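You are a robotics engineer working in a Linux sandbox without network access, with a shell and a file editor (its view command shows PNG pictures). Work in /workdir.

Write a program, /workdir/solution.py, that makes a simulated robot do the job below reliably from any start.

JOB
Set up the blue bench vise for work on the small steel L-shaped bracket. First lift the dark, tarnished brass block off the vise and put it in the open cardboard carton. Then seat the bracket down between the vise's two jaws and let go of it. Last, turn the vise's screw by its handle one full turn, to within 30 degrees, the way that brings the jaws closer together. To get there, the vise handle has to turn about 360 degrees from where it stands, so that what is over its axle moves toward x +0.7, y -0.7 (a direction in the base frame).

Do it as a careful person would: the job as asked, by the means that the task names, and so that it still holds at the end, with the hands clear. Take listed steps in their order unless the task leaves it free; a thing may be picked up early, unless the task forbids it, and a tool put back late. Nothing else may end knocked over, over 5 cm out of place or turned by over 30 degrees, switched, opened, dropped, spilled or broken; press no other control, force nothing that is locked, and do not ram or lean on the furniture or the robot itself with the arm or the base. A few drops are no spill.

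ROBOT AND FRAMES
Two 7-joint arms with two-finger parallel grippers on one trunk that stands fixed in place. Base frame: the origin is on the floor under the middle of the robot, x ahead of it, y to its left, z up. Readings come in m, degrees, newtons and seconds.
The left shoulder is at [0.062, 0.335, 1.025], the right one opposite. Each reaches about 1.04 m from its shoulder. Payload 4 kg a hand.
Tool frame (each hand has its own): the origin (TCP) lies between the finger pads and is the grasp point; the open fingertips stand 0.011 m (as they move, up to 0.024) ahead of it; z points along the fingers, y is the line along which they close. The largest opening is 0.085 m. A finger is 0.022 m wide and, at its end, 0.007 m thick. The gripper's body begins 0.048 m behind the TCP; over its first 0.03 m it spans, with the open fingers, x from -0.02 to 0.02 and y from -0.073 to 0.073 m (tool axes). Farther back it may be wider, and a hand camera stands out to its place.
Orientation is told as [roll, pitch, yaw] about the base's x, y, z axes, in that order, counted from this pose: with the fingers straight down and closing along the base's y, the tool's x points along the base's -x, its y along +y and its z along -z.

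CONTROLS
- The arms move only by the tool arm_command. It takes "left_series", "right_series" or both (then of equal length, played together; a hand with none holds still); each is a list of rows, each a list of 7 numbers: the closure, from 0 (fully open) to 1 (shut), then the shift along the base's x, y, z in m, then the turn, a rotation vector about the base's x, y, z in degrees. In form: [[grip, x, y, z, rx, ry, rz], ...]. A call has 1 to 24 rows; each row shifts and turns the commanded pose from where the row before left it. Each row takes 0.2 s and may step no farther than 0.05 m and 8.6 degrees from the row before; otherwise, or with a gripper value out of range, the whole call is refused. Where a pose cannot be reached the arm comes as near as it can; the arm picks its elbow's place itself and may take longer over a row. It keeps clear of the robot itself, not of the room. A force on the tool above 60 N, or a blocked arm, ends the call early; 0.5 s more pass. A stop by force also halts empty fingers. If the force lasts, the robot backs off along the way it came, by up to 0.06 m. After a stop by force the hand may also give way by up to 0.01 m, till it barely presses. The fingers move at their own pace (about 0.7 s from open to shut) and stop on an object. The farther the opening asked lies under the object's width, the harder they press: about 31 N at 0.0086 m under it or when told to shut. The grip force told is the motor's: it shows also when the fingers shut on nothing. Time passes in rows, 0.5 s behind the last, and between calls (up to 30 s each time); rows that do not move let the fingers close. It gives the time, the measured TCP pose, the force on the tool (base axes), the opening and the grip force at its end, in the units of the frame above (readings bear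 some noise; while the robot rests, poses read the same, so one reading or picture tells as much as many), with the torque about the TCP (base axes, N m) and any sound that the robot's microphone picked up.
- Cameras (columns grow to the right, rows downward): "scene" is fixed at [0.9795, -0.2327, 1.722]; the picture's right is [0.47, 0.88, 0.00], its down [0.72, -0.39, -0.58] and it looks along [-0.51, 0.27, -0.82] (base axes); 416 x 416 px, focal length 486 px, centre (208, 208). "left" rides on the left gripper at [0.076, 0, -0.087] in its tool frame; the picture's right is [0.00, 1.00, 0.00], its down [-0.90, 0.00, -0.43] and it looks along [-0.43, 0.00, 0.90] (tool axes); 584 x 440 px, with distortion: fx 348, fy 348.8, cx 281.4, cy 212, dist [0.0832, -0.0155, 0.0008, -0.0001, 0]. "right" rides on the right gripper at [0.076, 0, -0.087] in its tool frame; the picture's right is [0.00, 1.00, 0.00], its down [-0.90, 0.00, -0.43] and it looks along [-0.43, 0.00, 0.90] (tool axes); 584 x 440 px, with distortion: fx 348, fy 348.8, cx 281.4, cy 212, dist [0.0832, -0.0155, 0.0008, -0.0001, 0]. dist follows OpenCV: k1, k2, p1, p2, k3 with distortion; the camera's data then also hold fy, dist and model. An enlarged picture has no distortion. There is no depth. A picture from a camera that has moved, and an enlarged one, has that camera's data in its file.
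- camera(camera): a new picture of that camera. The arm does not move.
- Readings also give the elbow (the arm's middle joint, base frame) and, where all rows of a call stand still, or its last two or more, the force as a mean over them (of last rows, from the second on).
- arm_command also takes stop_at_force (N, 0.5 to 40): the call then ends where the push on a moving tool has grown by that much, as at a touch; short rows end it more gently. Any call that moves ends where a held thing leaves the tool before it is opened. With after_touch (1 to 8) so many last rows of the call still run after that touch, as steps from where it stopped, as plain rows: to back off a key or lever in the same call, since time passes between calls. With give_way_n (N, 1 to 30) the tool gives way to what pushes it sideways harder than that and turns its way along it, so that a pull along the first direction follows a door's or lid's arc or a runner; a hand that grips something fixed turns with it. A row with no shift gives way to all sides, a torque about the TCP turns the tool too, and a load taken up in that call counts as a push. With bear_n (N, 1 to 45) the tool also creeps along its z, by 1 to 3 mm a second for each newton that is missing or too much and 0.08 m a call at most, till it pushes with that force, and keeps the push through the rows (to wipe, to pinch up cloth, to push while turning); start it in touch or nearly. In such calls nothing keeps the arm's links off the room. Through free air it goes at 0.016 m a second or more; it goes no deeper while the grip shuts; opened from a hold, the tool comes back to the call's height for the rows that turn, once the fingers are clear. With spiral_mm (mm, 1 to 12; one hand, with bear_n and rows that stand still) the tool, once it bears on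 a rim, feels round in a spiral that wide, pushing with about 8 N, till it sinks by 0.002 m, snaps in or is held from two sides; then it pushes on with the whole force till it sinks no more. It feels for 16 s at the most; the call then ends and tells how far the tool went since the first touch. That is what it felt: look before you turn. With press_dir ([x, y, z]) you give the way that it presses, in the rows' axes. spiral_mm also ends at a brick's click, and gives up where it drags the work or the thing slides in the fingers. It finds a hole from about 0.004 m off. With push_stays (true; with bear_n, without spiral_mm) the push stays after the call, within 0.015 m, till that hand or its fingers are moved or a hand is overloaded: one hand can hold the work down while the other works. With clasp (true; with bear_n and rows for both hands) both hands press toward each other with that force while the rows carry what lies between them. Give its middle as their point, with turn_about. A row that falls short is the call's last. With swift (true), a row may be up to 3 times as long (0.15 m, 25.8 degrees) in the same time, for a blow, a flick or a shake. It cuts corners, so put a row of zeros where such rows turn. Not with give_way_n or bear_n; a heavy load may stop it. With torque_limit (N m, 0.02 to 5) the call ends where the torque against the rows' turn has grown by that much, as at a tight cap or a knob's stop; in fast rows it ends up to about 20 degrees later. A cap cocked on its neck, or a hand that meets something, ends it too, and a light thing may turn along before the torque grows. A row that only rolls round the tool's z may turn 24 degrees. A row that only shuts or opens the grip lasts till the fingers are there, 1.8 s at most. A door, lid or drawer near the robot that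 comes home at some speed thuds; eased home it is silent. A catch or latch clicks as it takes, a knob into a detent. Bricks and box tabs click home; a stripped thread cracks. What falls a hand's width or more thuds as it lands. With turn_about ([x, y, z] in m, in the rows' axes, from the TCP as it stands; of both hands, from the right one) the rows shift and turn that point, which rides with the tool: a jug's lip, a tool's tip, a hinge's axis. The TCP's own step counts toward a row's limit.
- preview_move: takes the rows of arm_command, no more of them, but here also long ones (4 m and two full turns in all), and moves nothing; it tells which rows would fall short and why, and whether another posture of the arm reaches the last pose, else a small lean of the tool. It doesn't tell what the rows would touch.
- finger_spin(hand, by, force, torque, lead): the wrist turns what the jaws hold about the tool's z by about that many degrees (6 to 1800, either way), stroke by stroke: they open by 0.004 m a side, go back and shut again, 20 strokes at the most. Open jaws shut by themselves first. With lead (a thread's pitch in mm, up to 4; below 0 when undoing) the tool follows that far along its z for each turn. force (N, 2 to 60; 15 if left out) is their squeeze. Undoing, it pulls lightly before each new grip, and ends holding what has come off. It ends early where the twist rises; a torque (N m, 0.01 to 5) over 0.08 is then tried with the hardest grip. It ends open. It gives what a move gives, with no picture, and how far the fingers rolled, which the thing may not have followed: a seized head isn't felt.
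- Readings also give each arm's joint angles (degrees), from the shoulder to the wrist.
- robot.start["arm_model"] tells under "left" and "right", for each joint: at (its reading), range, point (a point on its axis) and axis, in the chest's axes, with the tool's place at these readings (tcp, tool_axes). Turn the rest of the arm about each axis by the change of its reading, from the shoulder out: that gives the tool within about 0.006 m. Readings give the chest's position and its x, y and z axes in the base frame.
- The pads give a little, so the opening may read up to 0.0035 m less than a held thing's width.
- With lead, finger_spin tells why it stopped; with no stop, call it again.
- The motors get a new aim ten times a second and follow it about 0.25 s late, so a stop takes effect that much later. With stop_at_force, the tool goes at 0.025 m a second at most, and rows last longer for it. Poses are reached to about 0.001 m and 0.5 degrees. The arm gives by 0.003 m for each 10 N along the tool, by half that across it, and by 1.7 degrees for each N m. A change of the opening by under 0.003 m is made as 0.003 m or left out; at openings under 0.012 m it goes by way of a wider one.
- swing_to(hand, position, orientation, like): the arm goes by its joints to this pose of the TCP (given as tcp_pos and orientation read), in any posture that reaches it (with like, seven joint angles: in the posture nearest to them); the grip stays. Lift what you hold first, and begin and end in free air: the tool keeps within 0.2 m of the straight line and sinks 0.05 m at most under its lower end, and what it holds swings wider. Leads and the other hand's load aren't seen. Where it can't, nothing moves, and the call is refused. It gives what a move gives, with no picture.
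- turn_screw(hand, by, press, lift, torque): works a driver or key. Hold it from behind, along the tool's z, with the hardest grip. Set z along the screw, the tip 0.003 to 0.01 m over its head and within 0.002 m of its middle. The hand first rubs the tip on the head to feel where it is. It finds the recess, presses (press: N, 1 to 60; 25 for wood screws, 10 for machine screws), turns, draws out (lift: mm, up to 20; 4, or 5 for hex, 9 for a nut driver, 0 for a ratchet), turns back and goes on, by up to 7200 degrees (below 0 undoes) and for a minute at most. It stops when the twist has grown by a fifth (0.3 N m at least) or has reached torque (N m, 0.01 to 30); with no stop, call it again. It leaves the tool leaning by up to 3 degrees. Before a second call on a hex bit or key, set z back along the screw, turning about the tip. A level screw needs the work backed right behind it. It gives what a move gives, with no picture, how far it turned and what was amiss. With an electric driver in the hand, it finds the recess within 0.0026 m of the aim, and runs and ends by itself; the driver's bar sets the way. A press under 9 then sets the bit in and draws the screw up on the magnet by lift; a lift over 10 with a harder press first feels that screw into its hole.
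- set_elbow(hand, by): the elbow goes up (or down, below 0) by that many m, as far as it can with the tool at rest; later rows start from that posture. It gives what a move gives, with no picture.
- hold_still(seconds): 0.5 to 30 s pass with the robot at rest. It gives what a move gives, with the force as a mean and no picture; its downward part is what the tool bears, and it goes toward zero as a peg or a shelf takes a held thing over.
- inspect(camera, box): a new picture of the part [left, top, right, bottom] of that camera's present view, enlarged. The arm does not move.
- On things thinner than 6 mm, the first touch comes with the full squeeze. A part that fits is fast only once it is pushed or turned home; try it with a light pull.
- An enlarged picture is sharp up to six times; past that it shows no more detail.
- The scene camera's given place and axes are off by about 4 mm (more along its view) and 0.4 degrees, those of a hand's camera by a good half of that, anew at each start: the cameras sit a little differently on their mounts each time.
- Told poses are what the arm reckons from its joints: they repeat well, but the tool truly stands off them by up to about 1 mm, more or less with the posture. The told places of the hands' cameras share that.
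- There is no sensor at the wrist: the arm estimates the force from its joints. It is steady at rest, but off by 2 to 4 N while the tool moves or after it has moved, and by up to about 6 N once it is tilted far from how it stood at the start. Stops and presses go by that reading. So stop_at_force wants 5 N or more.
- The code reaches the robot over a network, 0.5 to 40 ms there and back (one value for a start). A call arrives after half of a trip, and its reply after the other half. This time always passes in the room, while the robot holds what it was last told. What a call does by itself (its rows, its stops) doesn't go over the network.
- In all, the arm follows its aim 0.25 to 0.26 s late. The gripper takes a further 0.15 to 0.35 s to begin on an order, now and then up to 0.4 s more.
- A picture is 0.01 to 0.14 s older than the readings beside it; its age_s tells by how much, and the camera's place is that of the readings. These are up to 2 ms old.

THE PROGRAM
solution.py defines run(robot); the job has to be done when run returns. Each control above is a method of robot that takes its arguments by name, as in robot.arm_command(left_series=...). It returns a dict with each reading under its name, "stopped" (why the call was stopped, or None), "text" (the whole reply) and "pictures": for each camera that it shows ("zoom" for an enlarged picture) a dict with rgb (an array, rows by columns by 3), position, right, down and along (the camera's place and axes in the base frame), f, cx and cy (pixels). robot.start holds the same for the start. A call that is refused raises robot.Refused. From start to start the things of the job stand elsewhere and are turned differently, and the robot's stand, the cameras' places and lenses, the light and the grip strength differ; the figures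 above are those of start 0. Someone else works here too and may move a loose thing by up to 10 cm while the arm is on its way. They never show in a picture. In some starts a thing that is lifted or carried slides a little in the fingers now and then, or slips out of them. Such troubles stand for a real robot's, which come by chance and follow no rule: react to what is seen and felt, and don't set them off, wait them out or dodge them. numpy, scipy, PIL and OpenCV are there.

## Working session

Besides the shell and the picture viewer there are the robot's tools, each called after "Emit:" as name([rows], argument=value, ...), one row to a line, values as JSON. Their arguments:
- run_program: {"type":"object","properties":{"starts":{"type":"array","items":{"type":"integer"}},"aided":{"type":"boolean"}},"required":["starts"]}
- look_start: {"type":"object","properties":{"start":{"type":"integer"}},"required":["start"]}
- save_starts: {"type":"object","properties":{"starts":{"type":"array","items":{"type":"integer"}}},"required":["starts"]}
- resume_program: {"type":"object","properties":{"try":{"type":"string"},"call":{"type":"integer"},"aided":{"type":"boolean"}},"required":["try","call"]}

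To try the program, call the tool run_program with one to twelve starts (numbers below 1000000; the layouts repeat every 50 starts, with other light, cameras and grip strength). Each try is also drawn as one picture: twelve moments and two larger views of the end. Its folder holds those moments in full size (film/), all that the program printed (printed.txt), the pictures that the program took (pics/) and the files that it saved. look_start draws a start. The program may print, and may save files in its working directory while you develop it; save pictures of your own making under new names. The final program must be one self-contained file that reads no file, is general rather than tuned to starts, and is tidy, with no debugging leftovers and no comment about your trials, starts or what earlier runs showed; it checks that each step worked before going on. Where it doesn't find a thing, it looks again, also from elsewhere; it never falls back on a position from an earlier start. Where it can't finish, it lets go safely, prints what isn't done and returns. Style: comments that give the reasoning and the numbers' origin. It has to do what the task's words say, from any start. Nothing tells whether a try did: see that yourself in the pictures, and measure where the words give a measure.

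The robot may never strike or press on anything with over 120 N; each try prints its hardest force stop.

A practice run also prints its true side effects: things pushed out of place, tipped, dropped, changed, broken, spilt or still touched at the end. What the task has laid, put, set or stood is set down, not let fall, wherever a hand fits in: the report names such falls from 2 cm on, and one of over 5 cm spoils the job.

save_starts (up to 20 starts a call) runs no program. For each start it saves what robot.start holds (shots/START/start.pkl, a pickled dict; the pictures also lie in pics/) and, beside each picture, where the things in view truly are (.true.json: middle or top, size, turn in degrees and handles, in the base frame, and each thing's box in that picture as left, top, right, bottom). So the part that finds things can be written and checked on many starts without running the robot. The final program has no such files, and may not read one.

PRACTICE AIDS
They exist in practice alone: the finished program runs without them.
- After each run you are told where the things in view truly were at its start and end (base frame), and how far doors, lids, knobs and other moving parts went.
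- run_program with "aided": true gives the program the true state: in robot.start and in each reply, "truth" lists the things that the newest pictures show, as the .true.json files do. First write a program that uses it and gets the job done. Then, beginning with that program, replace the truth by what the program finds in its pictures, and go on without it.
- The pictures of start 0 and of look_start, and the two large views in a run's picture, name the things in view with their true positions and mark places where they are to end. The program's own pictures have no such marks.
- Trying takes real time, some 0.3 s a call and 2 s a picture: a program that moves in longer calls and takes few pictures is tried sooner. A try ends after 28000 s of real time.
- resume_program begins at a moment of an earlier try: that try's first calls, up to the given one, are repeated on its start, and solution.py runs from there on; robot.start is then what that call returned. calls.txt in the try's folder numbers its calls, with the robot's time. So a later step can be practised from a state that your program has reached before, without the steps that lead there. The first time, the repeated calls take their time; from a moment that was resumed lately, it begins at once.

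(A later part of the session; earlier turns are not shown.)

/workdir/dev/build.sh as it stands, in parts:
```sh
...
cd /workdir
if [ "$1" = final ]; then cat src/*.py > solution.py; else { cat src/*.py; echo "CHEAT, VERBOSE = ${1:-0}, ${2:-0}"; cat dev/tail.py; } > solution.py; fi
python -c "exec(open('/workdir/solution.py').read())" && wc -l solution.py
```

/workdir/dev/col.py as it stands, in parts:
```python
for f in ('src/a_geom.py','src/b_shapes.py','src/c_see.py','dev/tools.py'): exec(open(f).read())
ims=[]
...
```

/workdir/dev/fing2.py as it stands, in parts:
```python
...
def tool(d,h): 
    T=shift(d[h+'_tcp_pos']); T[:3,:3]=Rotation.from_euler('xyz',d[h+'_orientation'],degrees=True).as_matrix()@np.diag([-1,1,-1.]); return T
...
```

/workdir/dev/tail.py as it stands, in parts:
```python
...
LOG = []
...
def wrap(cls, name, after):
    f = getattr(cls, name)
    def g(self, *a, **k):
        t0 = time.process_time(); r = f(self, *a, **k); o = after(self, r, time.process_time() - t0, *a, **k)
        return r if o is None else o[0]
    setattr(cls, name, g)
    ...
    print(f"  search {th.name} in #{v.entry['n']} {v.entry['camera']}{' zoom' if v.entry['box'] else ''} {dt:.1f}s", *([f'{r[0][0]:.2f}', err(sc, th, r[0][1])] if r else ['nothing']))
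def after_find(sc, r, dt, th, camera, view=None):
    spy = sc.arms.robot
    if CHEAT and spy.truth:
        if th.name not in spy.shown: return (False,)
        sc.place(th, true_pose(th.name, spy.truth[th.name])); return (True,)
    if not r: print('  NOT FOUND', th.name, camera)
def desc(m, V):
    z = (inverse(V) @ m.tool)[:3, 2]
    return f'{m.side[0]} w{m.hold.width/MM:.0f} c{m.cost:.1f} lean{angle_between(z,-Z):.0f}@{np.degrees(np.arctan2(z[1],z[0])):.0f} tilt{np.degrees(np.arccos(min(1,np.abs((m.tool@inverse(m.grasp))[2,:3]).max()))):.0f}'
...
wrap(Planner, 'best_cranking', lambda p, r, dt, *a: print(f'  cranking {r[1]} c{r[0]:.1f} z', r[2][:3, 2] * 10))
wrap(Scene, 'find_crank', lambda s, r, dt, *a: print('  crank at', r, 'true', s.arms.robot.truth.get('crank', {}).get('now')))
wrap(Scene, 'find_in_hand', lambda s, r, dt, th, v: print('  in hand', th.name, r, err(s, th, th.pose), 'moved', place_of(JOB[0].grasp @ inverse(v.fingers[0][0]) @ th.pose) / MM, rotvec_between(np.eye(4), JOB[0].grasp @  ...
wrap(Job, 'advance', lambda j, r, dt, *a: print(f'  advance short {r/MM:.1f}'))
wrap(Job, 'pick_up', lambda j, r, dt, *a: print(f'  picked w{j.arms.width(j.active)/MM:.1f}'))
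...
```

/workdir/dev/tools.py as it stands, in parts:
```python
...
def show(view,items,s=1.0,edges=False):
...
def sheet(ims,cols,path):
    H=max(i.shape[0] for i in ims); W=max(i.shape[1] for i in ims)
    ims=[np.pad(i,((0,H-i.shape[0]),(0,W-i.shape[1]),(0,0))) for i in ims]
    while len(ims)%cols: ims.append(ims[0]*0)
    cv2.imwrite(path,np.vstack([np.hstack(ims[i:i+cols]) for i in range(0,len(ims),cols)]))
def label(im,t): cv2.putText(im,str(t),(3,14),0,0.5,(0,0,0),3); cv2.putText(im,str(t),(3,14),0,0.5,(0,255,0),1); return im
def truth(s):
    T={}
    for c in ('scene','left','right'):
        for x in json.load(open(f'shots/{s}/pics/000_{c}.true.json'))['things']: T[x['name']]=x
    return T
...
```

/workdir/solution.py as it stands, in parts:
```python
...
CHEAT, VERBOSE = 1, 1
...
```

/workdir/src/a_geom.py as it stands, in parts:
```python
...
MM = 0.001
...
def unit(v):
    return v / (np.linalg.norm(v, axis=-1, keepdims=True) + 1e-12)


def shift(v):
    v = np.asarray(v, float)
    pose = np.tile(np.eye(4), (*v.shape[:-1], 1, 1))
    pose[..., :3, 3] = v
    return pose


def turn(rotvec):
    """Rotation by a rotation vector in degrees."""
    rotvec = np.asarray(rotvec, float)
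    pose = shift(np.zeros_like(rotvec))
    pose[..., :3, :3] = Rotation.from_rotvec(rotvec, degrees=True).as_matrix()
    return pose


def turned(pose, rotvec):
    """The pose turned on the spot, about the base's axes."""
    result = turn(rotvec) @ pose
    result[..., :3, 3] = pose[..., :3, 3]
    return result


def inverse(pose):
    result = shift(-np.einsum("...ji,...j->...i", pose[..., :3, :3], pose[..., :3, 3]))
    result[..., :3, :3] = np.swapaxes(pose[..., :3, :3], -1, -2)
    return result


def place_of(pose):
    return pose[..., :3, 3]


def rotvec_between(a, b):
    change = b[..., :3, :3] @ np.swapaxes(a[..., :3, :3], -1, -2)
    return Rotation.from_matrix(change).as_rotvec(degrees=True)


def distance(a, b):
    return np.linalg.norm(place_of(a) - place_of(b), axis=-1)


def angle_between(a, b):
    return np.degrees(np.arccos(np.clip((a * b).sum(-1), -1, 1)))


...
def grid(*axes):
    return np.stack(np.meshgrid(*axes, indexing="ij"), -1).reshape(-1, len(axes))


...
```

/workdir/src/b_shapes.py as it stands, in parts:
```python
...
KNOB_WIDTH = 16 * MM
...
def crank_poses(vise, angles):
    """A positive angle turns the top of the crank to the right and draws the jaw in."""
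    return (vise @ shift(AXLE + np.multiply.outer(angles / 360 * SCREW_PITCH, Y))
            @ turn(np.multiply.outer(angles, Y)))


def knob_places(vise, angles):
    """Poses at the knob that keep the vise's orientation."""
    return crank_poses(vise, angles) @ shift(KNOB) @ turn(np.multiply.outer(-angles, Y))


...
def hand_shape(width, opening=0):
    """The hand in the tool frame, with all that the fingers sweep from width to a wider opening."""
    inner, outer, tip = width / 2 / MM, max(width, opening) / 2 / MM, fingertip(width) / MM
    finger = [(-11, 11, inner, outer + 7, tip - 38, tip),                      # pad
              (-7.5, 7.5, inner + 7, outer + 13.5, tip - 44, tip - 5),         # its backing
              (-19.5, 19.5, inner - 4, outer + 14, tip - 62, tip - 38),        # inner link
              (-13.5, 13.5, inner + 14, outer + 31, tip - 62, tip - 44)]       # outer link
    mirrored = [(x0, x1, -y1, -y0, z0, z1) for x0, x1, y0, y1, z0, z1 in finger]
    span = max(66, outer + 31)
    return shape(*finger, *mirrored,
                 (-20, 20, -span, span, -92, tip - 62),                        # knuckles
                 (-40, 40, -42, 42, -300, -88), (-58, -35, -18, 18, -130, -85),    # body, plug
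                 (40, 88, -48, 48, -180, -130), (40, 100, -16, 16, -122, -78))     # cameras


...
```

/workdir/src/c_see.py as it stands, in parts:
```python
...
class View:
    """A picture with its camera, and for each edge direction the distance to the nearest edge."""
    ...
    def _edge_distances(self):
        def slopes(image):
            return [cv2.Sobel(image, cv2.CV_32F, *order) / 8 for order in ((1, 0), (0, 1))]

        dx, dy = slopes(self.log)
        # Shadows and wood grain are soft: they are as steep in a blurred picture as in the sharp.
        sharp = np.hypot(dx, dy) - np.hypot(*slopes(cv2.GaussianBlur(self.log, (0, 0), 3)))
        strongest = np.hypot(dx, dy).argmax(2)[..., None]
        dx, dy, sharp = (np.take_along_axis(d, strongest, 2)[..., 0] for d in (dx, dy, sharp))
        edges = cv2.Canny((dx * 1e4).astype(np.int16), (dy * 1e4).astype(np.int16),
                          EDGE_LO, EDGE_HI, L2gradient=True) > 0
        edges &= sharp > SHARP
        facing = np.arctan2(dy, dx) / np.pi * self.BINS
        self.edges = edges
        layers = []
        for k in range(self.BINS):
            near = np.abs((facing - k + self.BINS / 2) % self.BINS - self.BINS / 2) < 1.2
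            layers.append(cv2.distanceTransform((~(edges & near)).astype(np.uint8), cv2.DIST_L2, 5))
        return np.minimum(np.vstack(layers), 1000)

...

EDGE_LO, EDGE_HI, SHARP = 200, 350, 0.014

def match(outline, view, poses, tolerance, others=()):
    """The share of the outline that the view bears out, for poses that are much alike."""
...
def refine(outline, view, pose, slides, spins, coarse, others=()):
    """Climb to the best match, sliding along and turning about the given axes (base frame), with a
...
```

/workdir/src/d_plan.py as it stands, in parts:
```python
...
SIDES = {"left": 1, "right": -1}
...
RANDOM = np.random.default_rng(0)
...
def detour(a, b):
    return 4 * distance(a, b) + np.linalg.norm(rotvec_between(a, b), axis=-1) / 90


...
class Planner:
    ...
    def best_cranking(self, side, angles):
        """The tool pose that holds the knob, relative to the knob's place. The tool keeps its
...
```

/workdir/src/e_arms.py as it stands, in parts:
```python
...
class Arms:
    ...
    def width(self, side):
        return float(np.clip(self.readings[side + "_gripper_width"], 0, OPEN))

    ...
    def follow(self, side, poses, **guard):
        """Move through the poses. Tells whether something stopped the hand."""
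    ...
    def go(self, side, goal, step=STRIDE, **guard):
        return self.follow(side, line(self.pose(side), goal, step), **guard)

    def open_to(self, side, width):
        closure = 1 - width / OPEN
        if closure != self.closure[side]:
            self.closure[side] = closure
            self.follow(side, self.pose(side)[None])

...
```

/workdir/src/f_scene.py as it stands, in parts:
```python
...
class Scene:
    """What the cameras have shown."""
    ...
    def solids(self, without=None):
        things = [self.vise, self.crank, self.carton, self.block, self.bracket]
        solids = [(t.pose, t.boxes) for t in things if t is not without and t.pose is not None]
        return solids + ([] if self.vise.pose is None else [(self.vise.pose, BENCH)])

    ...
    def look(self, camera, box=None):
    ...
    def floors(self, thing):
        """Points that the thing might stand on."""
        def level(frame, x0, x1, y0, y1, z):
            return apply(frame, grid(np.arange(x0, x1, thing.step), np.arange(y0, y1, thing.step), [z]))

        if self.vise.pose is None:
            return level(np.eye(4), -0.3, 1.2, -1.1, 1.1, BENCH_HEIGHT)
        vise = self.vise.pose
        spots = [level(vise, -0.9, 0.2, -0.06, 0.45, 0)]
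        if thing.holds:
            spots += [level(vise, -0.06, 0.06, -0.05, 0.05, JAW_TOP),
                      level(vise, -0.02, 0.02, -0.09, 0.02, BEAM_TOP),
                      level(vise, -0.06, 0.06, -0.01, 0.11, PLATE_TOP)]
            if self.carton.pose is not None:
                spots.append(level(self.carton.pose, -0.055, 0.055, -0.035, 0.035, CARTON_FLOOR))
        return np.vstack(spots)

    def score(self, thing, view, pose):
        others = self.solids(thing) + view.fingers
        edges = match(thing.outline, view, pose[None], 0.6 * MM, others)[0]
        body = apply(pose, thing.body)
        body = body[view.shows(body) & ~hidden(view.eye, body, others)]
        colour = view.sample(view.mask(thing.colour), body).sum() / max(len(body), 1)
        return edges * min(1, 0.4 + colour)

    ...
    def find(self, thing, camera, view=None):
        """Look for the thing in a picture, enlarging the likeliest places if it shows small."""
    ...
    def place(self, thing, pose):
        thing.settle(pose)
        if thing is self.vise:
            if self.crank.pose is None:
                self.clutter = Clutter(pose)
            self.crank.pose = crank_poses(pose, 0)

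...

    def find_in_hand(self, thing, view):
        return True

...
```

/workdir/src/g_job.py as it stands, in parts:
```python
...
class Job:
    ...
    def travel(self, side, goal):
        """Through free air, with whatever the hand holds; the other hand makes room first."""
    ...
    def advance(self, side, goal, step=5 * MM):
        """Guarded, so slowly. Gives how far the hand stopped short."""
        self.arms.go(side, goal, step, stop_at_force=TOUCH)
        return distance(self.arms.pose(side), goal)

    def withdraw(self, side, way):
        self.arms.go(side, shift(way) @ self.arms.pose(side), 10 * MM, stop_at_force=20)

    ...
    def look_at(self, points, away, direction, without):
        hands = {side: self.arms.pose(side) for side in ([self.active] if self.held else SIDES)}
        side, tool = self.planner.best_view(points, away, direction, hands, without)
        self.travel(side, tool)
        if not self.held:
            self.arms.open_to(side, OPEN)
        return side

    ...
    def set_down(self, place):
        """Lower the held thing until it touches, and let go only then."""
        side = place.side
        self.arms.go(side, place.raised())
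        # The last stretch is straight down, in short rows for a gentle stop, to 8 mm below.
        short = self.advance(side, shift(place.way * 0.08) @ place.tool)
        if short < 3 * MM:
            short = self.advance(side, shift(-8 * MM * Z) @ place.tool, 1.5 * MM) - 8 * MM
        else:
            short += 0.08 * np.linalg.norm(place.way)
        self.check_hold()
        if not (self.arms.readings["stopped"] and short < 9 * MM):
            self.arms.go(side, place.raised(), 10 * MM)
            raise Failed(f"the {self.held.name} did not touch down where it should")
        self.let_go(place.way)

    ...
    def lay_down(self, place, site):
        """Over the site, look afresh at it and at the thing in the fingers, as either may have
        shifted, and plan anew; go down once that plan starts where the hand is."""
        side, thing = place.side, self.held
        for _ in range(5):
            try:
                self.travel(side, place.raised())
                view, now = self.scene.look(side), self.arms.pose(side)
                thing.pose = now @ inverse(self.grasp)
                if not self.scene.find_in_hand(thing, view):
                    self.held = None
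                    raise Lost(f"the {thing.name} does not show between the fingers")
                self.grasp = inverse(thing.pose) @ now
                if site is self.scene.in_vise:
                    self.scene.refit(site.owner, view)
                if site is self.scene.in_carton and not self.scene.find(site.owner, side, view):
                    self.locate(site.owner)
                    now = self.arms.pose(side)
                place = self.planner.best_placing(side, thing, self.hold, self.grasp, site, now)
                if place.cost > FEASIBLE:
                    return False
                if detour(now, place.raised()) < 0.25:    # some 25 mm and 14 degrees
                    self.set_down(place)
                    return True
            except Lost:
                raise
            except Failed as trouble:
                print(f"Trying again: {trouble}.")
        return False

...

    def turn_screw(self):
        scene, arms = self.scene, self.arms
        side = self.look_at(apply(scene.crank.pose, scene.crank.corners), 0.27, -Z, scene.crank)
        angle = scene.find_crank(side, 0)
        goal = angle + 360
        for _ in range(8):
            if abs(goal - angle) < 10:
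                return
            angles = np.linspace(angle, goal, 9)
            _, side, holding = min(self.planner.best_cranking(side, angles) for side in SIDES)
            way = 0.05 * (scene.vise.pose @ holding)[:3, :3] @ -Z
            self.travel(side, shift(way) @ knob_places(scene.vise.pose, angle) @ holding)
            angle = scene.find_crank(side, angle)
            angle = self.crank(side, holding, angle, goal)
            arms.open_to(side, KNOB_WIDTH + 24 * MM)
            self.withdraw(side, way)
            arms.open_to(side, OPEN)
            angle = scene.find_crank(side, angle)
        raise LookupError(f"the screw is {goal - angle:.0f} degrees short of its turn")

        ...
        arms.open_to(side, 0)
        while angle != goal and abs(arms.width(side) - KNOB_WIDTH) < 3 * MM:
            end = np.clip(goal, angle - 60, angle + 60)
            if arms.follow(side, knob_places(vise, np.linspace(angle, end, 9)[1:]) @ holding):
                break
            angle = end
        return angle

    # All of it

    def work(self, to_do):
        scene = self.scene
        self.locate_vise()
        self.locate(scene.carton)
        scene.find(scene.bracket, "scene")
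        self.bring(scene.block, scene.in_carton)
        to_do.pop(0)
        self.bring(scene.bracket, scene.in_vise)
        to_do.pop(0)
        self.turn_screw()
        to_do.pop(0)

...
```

View /workdir/dev/m.png

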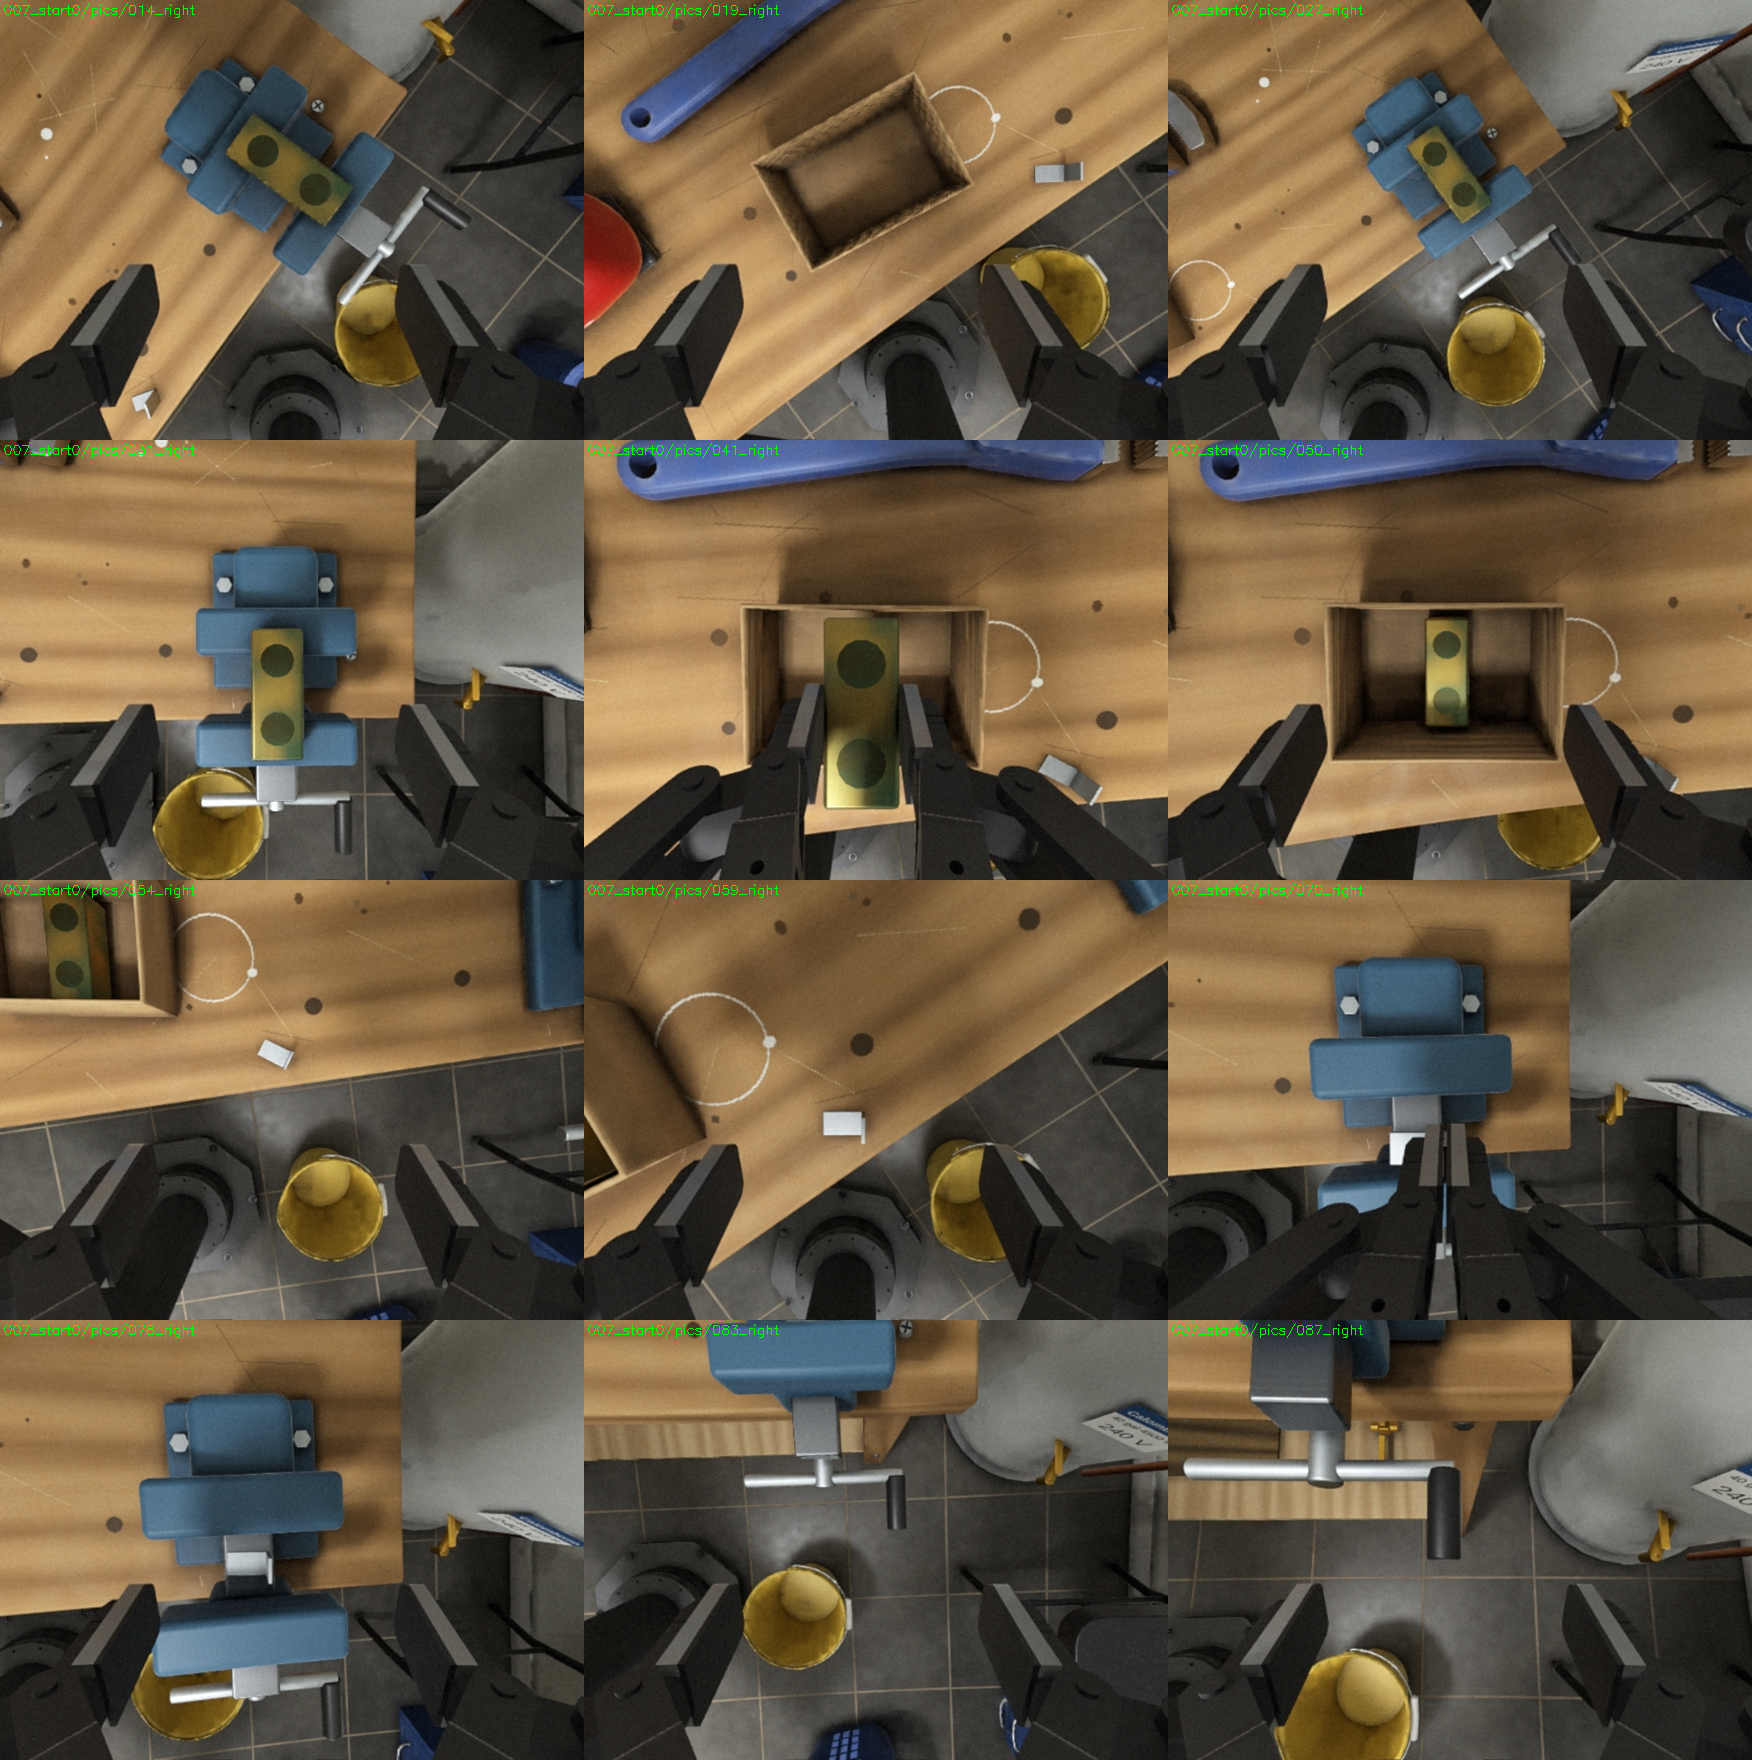

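```bash
cd /workdir && python - <<'EOF'
import re
p='src/f_scene.py'; s=open(p).read()
i=s.index('    def find_in_hand')
s=s[:i]+'''    def find_in_hand(self, thing, view, tool):
        """Between the pads a thing can only slide and twist in their plane."""
        across, closing, along = tool[:3, :3].T
        slides = grid(*[np.arange(-5, 6) * 3 * MM] * 2) @ [across, along]
        guesses = []
        for twist in range(-40, 41, 10):
            poses = shift(slides) @ turned(thing.pose, closing * twist)
            guesses.append(poses[match(thing.outline, view, poses, 1.5 * MM, view.fingers).argmax()])
        poses = [refine(thing.outline, view, pose, [across, along], [closing], 1.2 * MM, view.fingers)
                 for pose in [thing.pose, *guesses]]
        scores = np.array([self.score(thing, view, pose) for pose in poses])
        best = np.argmax(scores - 0.5 * detour(thing.pose, np.array(poses)))
        self.last_score = scores[best]
        if scores[best] > 0.3:
            thing.pose = poses[best]
        return scores[best] > 0.3

    def find_crank(self, camera, expected, doubt):
        """The crank's angle within doubt of the expected one, or None if it doesn't show."""
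        view, vise, crank = self.look(camera), self.vise.pose, self.crank
        others = self.solids(crank) + view.fingers
        poses = crank_poses(vise, expected + np.arange(-doubt, doubt, 4.0))
        scores = [match(crank.outline, view, pose[None], 3 * MM, others)[0] for pose in poses]
        # Sliding across the view takes up the error of the vise's place.
        poses = [refine(crank.outline, view, pose, view.axes[:2], [vise[:3, 1]], 2 * MM, others)
                 for pose in poses[np.argsort(scores)[-10:]]]
        scores = [match(crank.outline, view, pose[None], 0.6 * MM, others)[0] for pose in poses]
        self.last_score = max(scores)
        if max(scores) < 0.3:
            return None
        angle = expected + rotvec_between(crank_poses(vise, expected), poses[np.argmax(scores)]) @ vise[:3, 1]
        crank.pose = crank_poses(vise, angle)
        return angle
'''
s=s.replace("spots = [level(vise, -0.9, 0.2, -0.06, 0.45, 0)]","spots = [level(vise, -0.9, 0.11, -0.04, 0.4, 0)]")
open(p,'w').write(s)

p='src/g_job.py'; s=open(p).read()
i=s.index('    def turn_screw'); j=s.index('    # All of it')
s=s[:i]+'''    def read_crank(self, expected, doubt):
        """From above, a level crank looks the same as one 15 degrees off; so look from the front."""
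        vise = self.scene.vise.pose
        points = place_of(knob_places(vise, np.arange(0, 360, 90)))
        for aside in RANDOM.normal(size=4) * 0.3:
            side = self.look_at(points, 0.25, unit(vise[:3, :3] @ [aside, 0.8, -1]), self.scene.crank)
            angle = self.scene.find_crank(side, expected, doubt)
            if angle is not None:
                return angle
        raise LookupError("the crank can't be made out")

    def turn_screw(self):
        """The hand counts the turn as it leads the knob round; the camera checks where it ends."""
        angle, goal = self.read_crank(0, 180), None
        for _ in range(8):
            end = angle + 360 if goal is None else goal
            try:
                reached = self.crank(angle, end)
            except Failed as trouble:
                print(f"Trying again: {trouble}.")
                reached = angle
            if reached != angle:
                goal = end
            # Until the hand has had the knob, it may be at the other end of the bar.
            angle = self.read_crank(reached, 180 if goal is None else 90)
            if goal is not None and abs(goal - angle) < 15:
                return
        raise LookupError("the screw could not be turned all the way")

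    def crank(self, angle, goal):
        """Take the knob, lead it round and let go. Gives the angle up to which the hand had it."""
        vise, arms = self.scene.vise.pose, self.arms
        _, side, holding = min(self.planner.best_cranking(side, np.linspace(angle, goal, 13))
                               for side in SIDES)
        way = -0.06 * (vise @ holding)[:3, 2]
        self.travel(side, shift(way) @ knob_places(vise, angle) @ holding)
        arms.open_to(side, KNOB_WIDTH + 24 * MM)
        if self.advance(side, knob_places(vise, angle) @ holding) < 3 * MM:
            arms.open_to(side, 0)
        while angle != goal and abs(arms.width(side) - KNOB_WIDTH) < 3 * MM:
            end = np.clip(goal, angle - 60, angle + 60)
            if arms.follow(side, knob_places(vise, np.linspace(angle, end, 9)[1:]) @ holding):
                break
            angle = end
        arms.open_to(side, KNOB_WIDTH + 24 * MM)
        self.withdraw(side, way)
        self.scene.crank.pose = crank_poses(vise, angle)
        return angle

'''+s[j:]
s=s.replace("        scene.find(scene.bracket, \"scene\")\n","")
s=s.replace("self.scene.find_in_hand(thing, view):","self.scene.find_in_hand(thing, view, now):")
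s=s.replace("short < 9 * MM","short < 12 * MM")
open(p,'w').write(s)

p='dev/tail.py'; s=open(p).read()
i=s.index('def after_find'); j=s.index('def desc')
s=s[:i]+'''def off_truth(sc, th):
    P = true_pose(th.name, sc.arms.robot.truth[th.name]) @ th.same
    return distance(P[0], th.pose), np.linalg.norm(rotvec_between(P, th.pose), axis=1).min()
def after_find(sc, r, dt, th, camera, view=None, **k):
    spy = sc.arms.robot
    if not spy.truth:
        if not r: print('  not found', th.name, camera)
        return
    shown = th.name in spy.shown
    level = th.name in spy.truth and (spy.truth[th.name].get('tilt') or 0) < 3
    d, a = off_truth(sc, th) if r and th.name in spy.truth else (0, 0)
    wrong = r and level and (d > (0.04 if camera == 'scene' else 0.007) or (a > 12 and camera != 'scene'))
    if wrong: print(f'  !!WRONG {th.name} {camera} #{spy.n} {d/MM:.0f} mm {a:.0f} deg')
    if not r: print(f'  {"!!MISSED" if shown else "not found"} {th.name} {camera} #{spy.n}')
    if CHEAT and level and (wrong or not r):
        if not shown:
            return (False,)
        sc.place(th, true_pose(th.name, spy.truth[th.name])); return (True,)
'''+s[j:]
s=s.replace("wrap(Scene, 'find_crank', lambda s, r, dt, *a: print('  crank at', r, 'true',","wrap(Scene, 'find_crank', lambda s, r, dt, *a: LOG[-1]['asked'].append('crank') or print(f'  crank {s.last_score:.2f} {dt:.0f}s lean {angle_between(LOG[-1][\"axes\"][2], -Z):.0f} at', r and round(r, 1), 'true',")
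s=s.replace("lambda s, r, dt, th, v: print('  in hand', th.name, r,","lambda s, r, dt, th, v, tool: v.entry['asked'].append('hand') or print(f'  in hand {s.last_score:.2f}', th.name, r,")
s=s.replace("wrap(Job, 'advance'","""def cheat_hand(s, r, dt, th, v, tool):
    if CHEAT and not r: print('  !!MISSED in hand'); return (True,)
wrap(Scene, 'find_in_hand', cheat_hand)
wrap(Job, 'advance'""")
open(p,'w').write(s)
EOF
cat > dev/data.py <<'EOF'
# loads a run's looks: entries with .view
import pickle, glob, json, os, re
from PIL import Image
def true_pose(name, t):
    if name == 'vise': return shift([*t['top'][:2], 0.89]) @ turn(Z * t['yaw'])
    if name == 'carton': return shift([*t['centre'][:2], 0.89]) @ turn(Z * t['yaw'])
    if name == 'block': return shift(t['centre']) @ turn(Z * (t['yaw'] - 90))
    if name == 'bracket': return shift([*t['centre'][:2], t['foot_top_z'][0] + 0.0125]) @ turn(Z * (t['yaw'] + 180))
def looks(run):
    log = pickle.load(open(run + '/log.pkl', 'rb'))
    fs = [f for f in sorted(glob.glob(run + '/pics/*.png')) if not os.path.basename(f).startswith('000_')]
    if len(fs) != len(log): print('MISMATCH', run, len(fs), len(log))
    for e, f in zip(log, fs): e['file'] = f
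    return log[:len(fs)]
def view_of(e):
    p = json.load(open(e['file'][:-3] + 'json')); p['rgb'] = np.array(Image.open(e['file']).convert('RGB'))
    v = View(p, e['eye'] - np.array(p['position']), e['fingers']); v.chroma -= e['wood']; return v
def scene_of(e):
    sc = Scene(None)
    for t in (sc.vise, sc.crank, sc.carton, sc.block, sc.bracket): t.pose = e['poses'][t.name]
    return sc
def off(th, pose, t):
    P = true_pose(th.name, t) @ th.same
    return distance(P[0], pose) / MM, np.linalg.norm(rotvec_between(P, pose), axis=1).min()
EOF
cat > dev/t_crank.py <<'EOF'
import sys,glob
for f in sorted(glob.glob('src/*.py'))+['dev/tools.py','dev/data.py']: exec(open(f).read())
for run in sys.argv[1:]:
  for e in looks(run):
    if e['held']:
        v=view_of(e); sc=scene_of(e); th=getattr(sc,e['held']); tool=e['fingers'][0][0]; th.pose=p0=tool@inverse(e['grasp']); t0=time.time()
        r=sc.find_in_hand(th,v,tool); print(e['file'],th.name,r,sc.last_score,(inverse(tool)@th.pose-inverse(tool)@p0)[:3,3]/MM,rotvec_between(p0,th.pose)@tool[:3,:3],time.time()-t0)
    elif 'crank' in e['shown'] and e['camera']!='scene' and e['poses']['vise'] is not None and not e['box']:
        v=view_of(e); sc=scene_of(e); sc.look=lambda c:v; t0=time.time()
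        r=sc.find_crank('x',0,180); print(e['file'],r,sc.last_score,e['truth']['crank'].get('now'),round(time.time()-t0,1))
EOF
export OMP_NUM_THREADS=1; python dev/t_crank.py runs/007_start0
```

```text
runs/007_start0/pics/014_right.png -2.061751258126929 0.7533157980912623 0.0 0.1
runs/007_start0/pics/019_right.png None 0.0 0.0 0.1
runs/007_start0/pics/027_right.png 0.07616516792733768 0.6896278199566827 0.0 0.1
runs/007_start0/pics/031_right.png 0.3484476180736301 0.6035371698958726 0.0 0.1
runs/007_start0/pics/041_right.png block True 0.6168819810254307 [-6.21 -0.   16.47] [-0.      5.3279 -0.    ] 0.08448314666748047
runs/007_start0/pics/050_right.png None 0.0 0.0 0.1
runs/007_start0/pics/054_right.png 97.77288484477576 0.4863043551204135 0.0 0.1
runs/007_start0/pics/059_right.png None 0.0 0.0 0.1
runs/007_start0/pics/070_right.png bracket True 0.7252767018107669 [-1.89  0.   -0.06] [-0. -0. -0.] 0.08535361289978027
runs/007_start0/pics/078_right.png -2.682876178770209 0.6819197026497453 0.0 0.1
runs/007_start0/pics/083_right.png 9.826458458990672 0.6496747087678799 0.0 0.2
runs/007_start0/pics/087_right.png 1.2409586533024541 0.8072139291352733 0.0 0.1
runs/007_start0/pics/102_right.png 2.2873307374834124 0.7828340351873043 361.0 0.1
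runs/007_start0/pics/106_right.png 2.150949987296912 0.7691373765085956 361.0 0.1
runs/007_start0/pics/112_right.png 10.246989220004926 0.7064096418328145 367.8 0.2
runs/007_start0/pics/115_right.png 8.561148863497474 0.8510867377721086 367.8 0.1
runs/007_start0/pics/121_right.png 7.014083023191558 0.746501678905959 366.4 0.1
runs/007_start0/pics/124_right.png 7.043305695215729 0.8001385745487374 366.4 0.1
runs/007_start0/pics/139_right.png -178.9538674409324 0.8415696774886622 720.6 0.1
runs/007_start0/pics/143_right.png 1.413934202075636 0.7562982610764867 720.6 0.2
runs/007_start0/pics/148_right.png 20.518568907313945 0.6940034636749733 727.2 0.2
runs/007_start0/pics/152_right.png 8.006756305734676 0.8571382978160543 727.2 0.1
runs/007_start0/pics/157_right.png 4.219062698735161 0.7745783483558009 723.6 0.2
runs/007_start0/pics/160_right.png 4.561148863497471 0.7658507363521943 723.6 0.1
runs/007_start0/pics/176_right.png 9.493606563781428 0.743748044678317 1083.9 0.2
runs/007_start0/pics/180_right.png 5.039376253332929 0.6854754925720127 1083.9 0.2
runs/007_start0/pics/185_right.png 20.091208492494154 0.7117836967147829 1091.1 0.2
```

```bash
cd /workdir && cat > dev/t_hand.py <<'EOF'
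import sys,glob
for f in sorted(glob.glob('src/*.py'))+['dev/tools.py','dev/data.py']: exec(open(f).read())
ims=[]
for run in sys.argv[1:]:
  for e in looks(run):
    if e['held'] and e['camera']!='scene' and not e['box']:
        v=view_of(e); sc=scene_of(e); th=getattr(sc,e['held']); tool=e['fingers'][0][0]; th.pose=p0=tool@inverse(e['grasp']); t0=time.time()
        s0=sc.score(th,v,p0)
        r=sc.find_in_hand(th,v,tool); print(e['file'],th.name,r,round(s0,2),round(sc.last_score,2),(inverse(tool)@th.pose-inverse(tool)@p0)[:3,3]/MM,rotvec_between(p0,th.pose)@tool[:3,:3],time.time()-t0)
        for p in (p0,th.pose): ims.append(label(show(v,[(th.outline,p,v.fingers)],2,True)[280:800,360:800].copy(),e['file'][5:]))
sheet(ims,4,'dev/m.png')
EOF
export OMP_NUM_THREADS=1; python dev/t_hand.py runs/007_start0
```

```text
runs/007_start0/pics/041_right.png block True 0.36 0.62 [-6.21 -0.   16.47] [-0.      5.3279 -0.    ] 0.07498455047607422
runs/007_start0/pics/070_right.png bracket True 0.6 0.73 [-1.89  0.   -0.06] [-0. -0. -0.] 0.09221315383911133
```

View /workdir/dev/m.png

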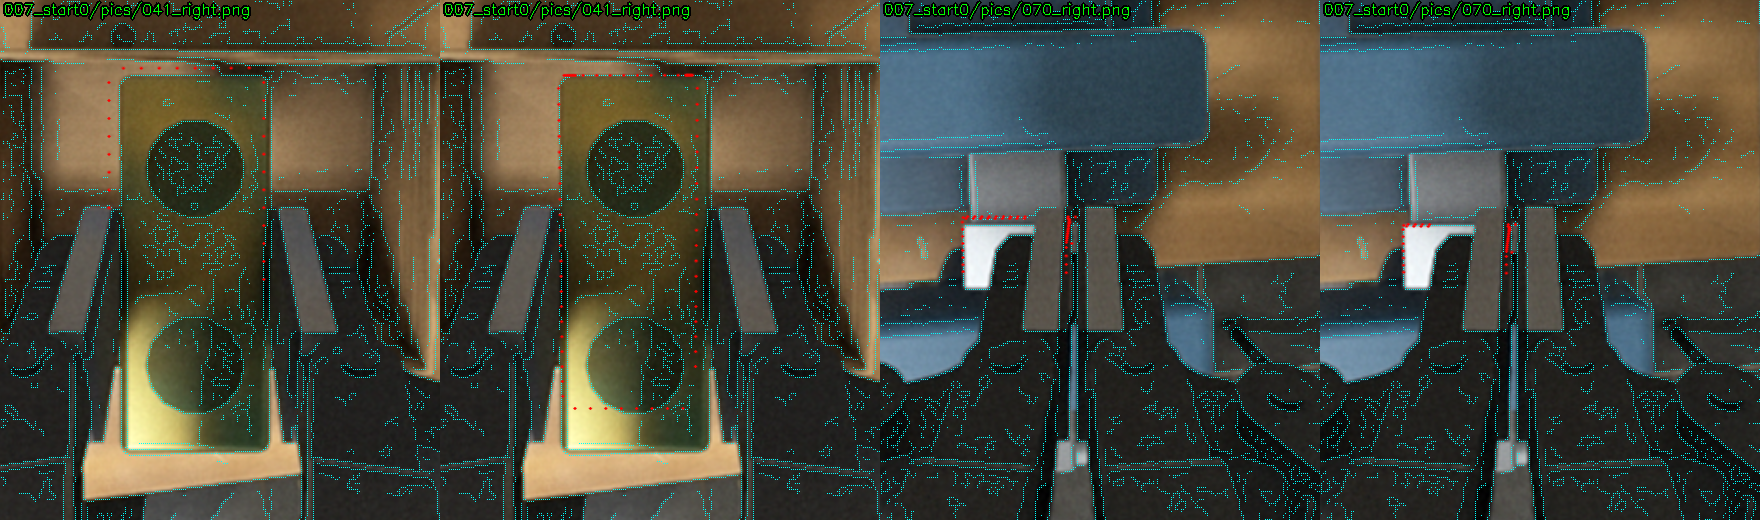

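```bash
cd /workdir && cat dev/t_find.py && python - <<'EOF'
p='src/c_see.py'; s=open(p).read()
old=s[s.index("        edges = cv2.Canny("):s.index("        facing = ")]
new='''        # The local median slope is that of the camera's grain or of a texture: an edge must top it.
        grain = cv2.medianBlur(np.minimum(np.hypot(dx, dy) * 2000, 255).astype(np.uint8), 41) / 2000
        scale = 1000 / np.maximum(grain * GRAIN, EDGE_LO)
        edges = cv2.Canny((dx * scale).astype(np.int16), (dy * scale).astype(np.int16),
                          1000, 1000 * EDGE_HI, L2gradient=True) > 0
        edges &= sharp > SHARP
'''
s=s.replace(old,new).replace("EDGE_LO, EDGE_HI, SHARP = 200, 350, 0.014","EDGE_LO, EDGE_HI, SHARP, GRAIN = 0.02, 1.5, 0.012, 2.2")
open(p,'w').write(s)
p='src/b_shapes.py'; s=open(p).read()
s=s.replace("(-19.5, 19.5, inner - 4, outer + 14, tip - 62, tip - 38),        # inner link","(-19.5, 19.5, inner * 0.9, outer + 14, tip - 62, tip - 38),      # inner link")
open(p,'w').write(s)
p='src/f_scene.py'; s=open(p).read()
s=s.replace("refine(thing.outline, view, pose, [across, along], [closing], 1.2 * MM, view.fingers)","refine(thing.outline, view, pose, [across, closing, along], [closing], 1.2 * MM, view.fingers)")
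open(p,'w').write(s)
EOF
export OMP_NUM_THREADS=1; python dev/t_hand.py runs/007_start0; grep -h "w0\.\|width" runs/00[3-6]*/printed.txt | head
```

```text
for f in sorted(__import__('glob').glob('src/*.py'))+['dev/tools.py']: exec(open(f).read())
class FakeArms:
    def view(s,camera,box=None): return View(s.pic)
ims=[]
for s in map(int,sys.argv[1:]):
    T=truth(s); V=vise_true(T); A=FakeArms(); A.pic=start(s)['pictures']['scene']; sc=Scene(A); v=sc.look('scene'); items=[]; print(s,end=' ')
    c=T['empty pump carton']; b=T['corner brace']
    for th,P in ((sc.vise,V),(sc.carton,shift([*c['centre'][:2],.89])@turn(Z*c['yaw'])),(sc.bracket,shift([*b['centre'][:2],.9025])@turn(Z*(b['yaw']+180)))):
        t0=time.time(); r=sc.search(th,v); th.pose=P
        if not r: print(th.name,'none',end=' | '); continue
        sc.place(th,r[0][1]); wrong=[x[0] for x in r if distance(x[1],P)>0.04]
        print(th.name,'%.2f (wrong %.2f) d%3.0f a%3.0f %.1fs'%(r[0][0],max(wrong+[0]),distance(th.pose,P)/MM,np.linalg.norm(rotvec_between(th.pose,P)),time.time()-t0),end=' | ')
        items.append((th.outline,th.pose))
    print(flush=True); ims.append(label(show(v,items,1),s))
sheet(ims,6,'dev/m%s.png'%sys.argv[1])
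runs/007_start0/pics/041_right.png block True 0.29 0.88 [-1.95  1.68  1.68] [-0.     0.123  0.   ] 0.0961294174194336
runs/007_start0/pics/070_right.png bracket True 0.39 0.88 [ 0.63  0.63 -3.  ] [ 0.     -3.0425 -0.    ] 0.19057202339172363
dict_keys(['stopped', 'text', 'time', 'left_tcp_pos', 'left_orientation', 'left_wrist_force', 'left_torque', 'left_gripper_width', 'left_finger_force', 'left_joint angles', 'left_elbow', 'right_tcp_pos', 'right_orientation', 'right_wrist_force', 'right_torque', 'right_gripper_width', 'right_finger_force', 'right_joint angles', 'right_elbow', 'right hand out of reach, approached as far as the arm can', "right joints allow a turn about the tool's z of", 'chest position', 'chest axes', 'truth', 'pictures']) time: 2.5
left_gripper_width: 0.0851
right_gripper_width: 0.0851
left_gripper_width: 0.085
right_gripper_width: 0.0
left_gripper_width: 0.085
right_gripper_width: 0.0281
```

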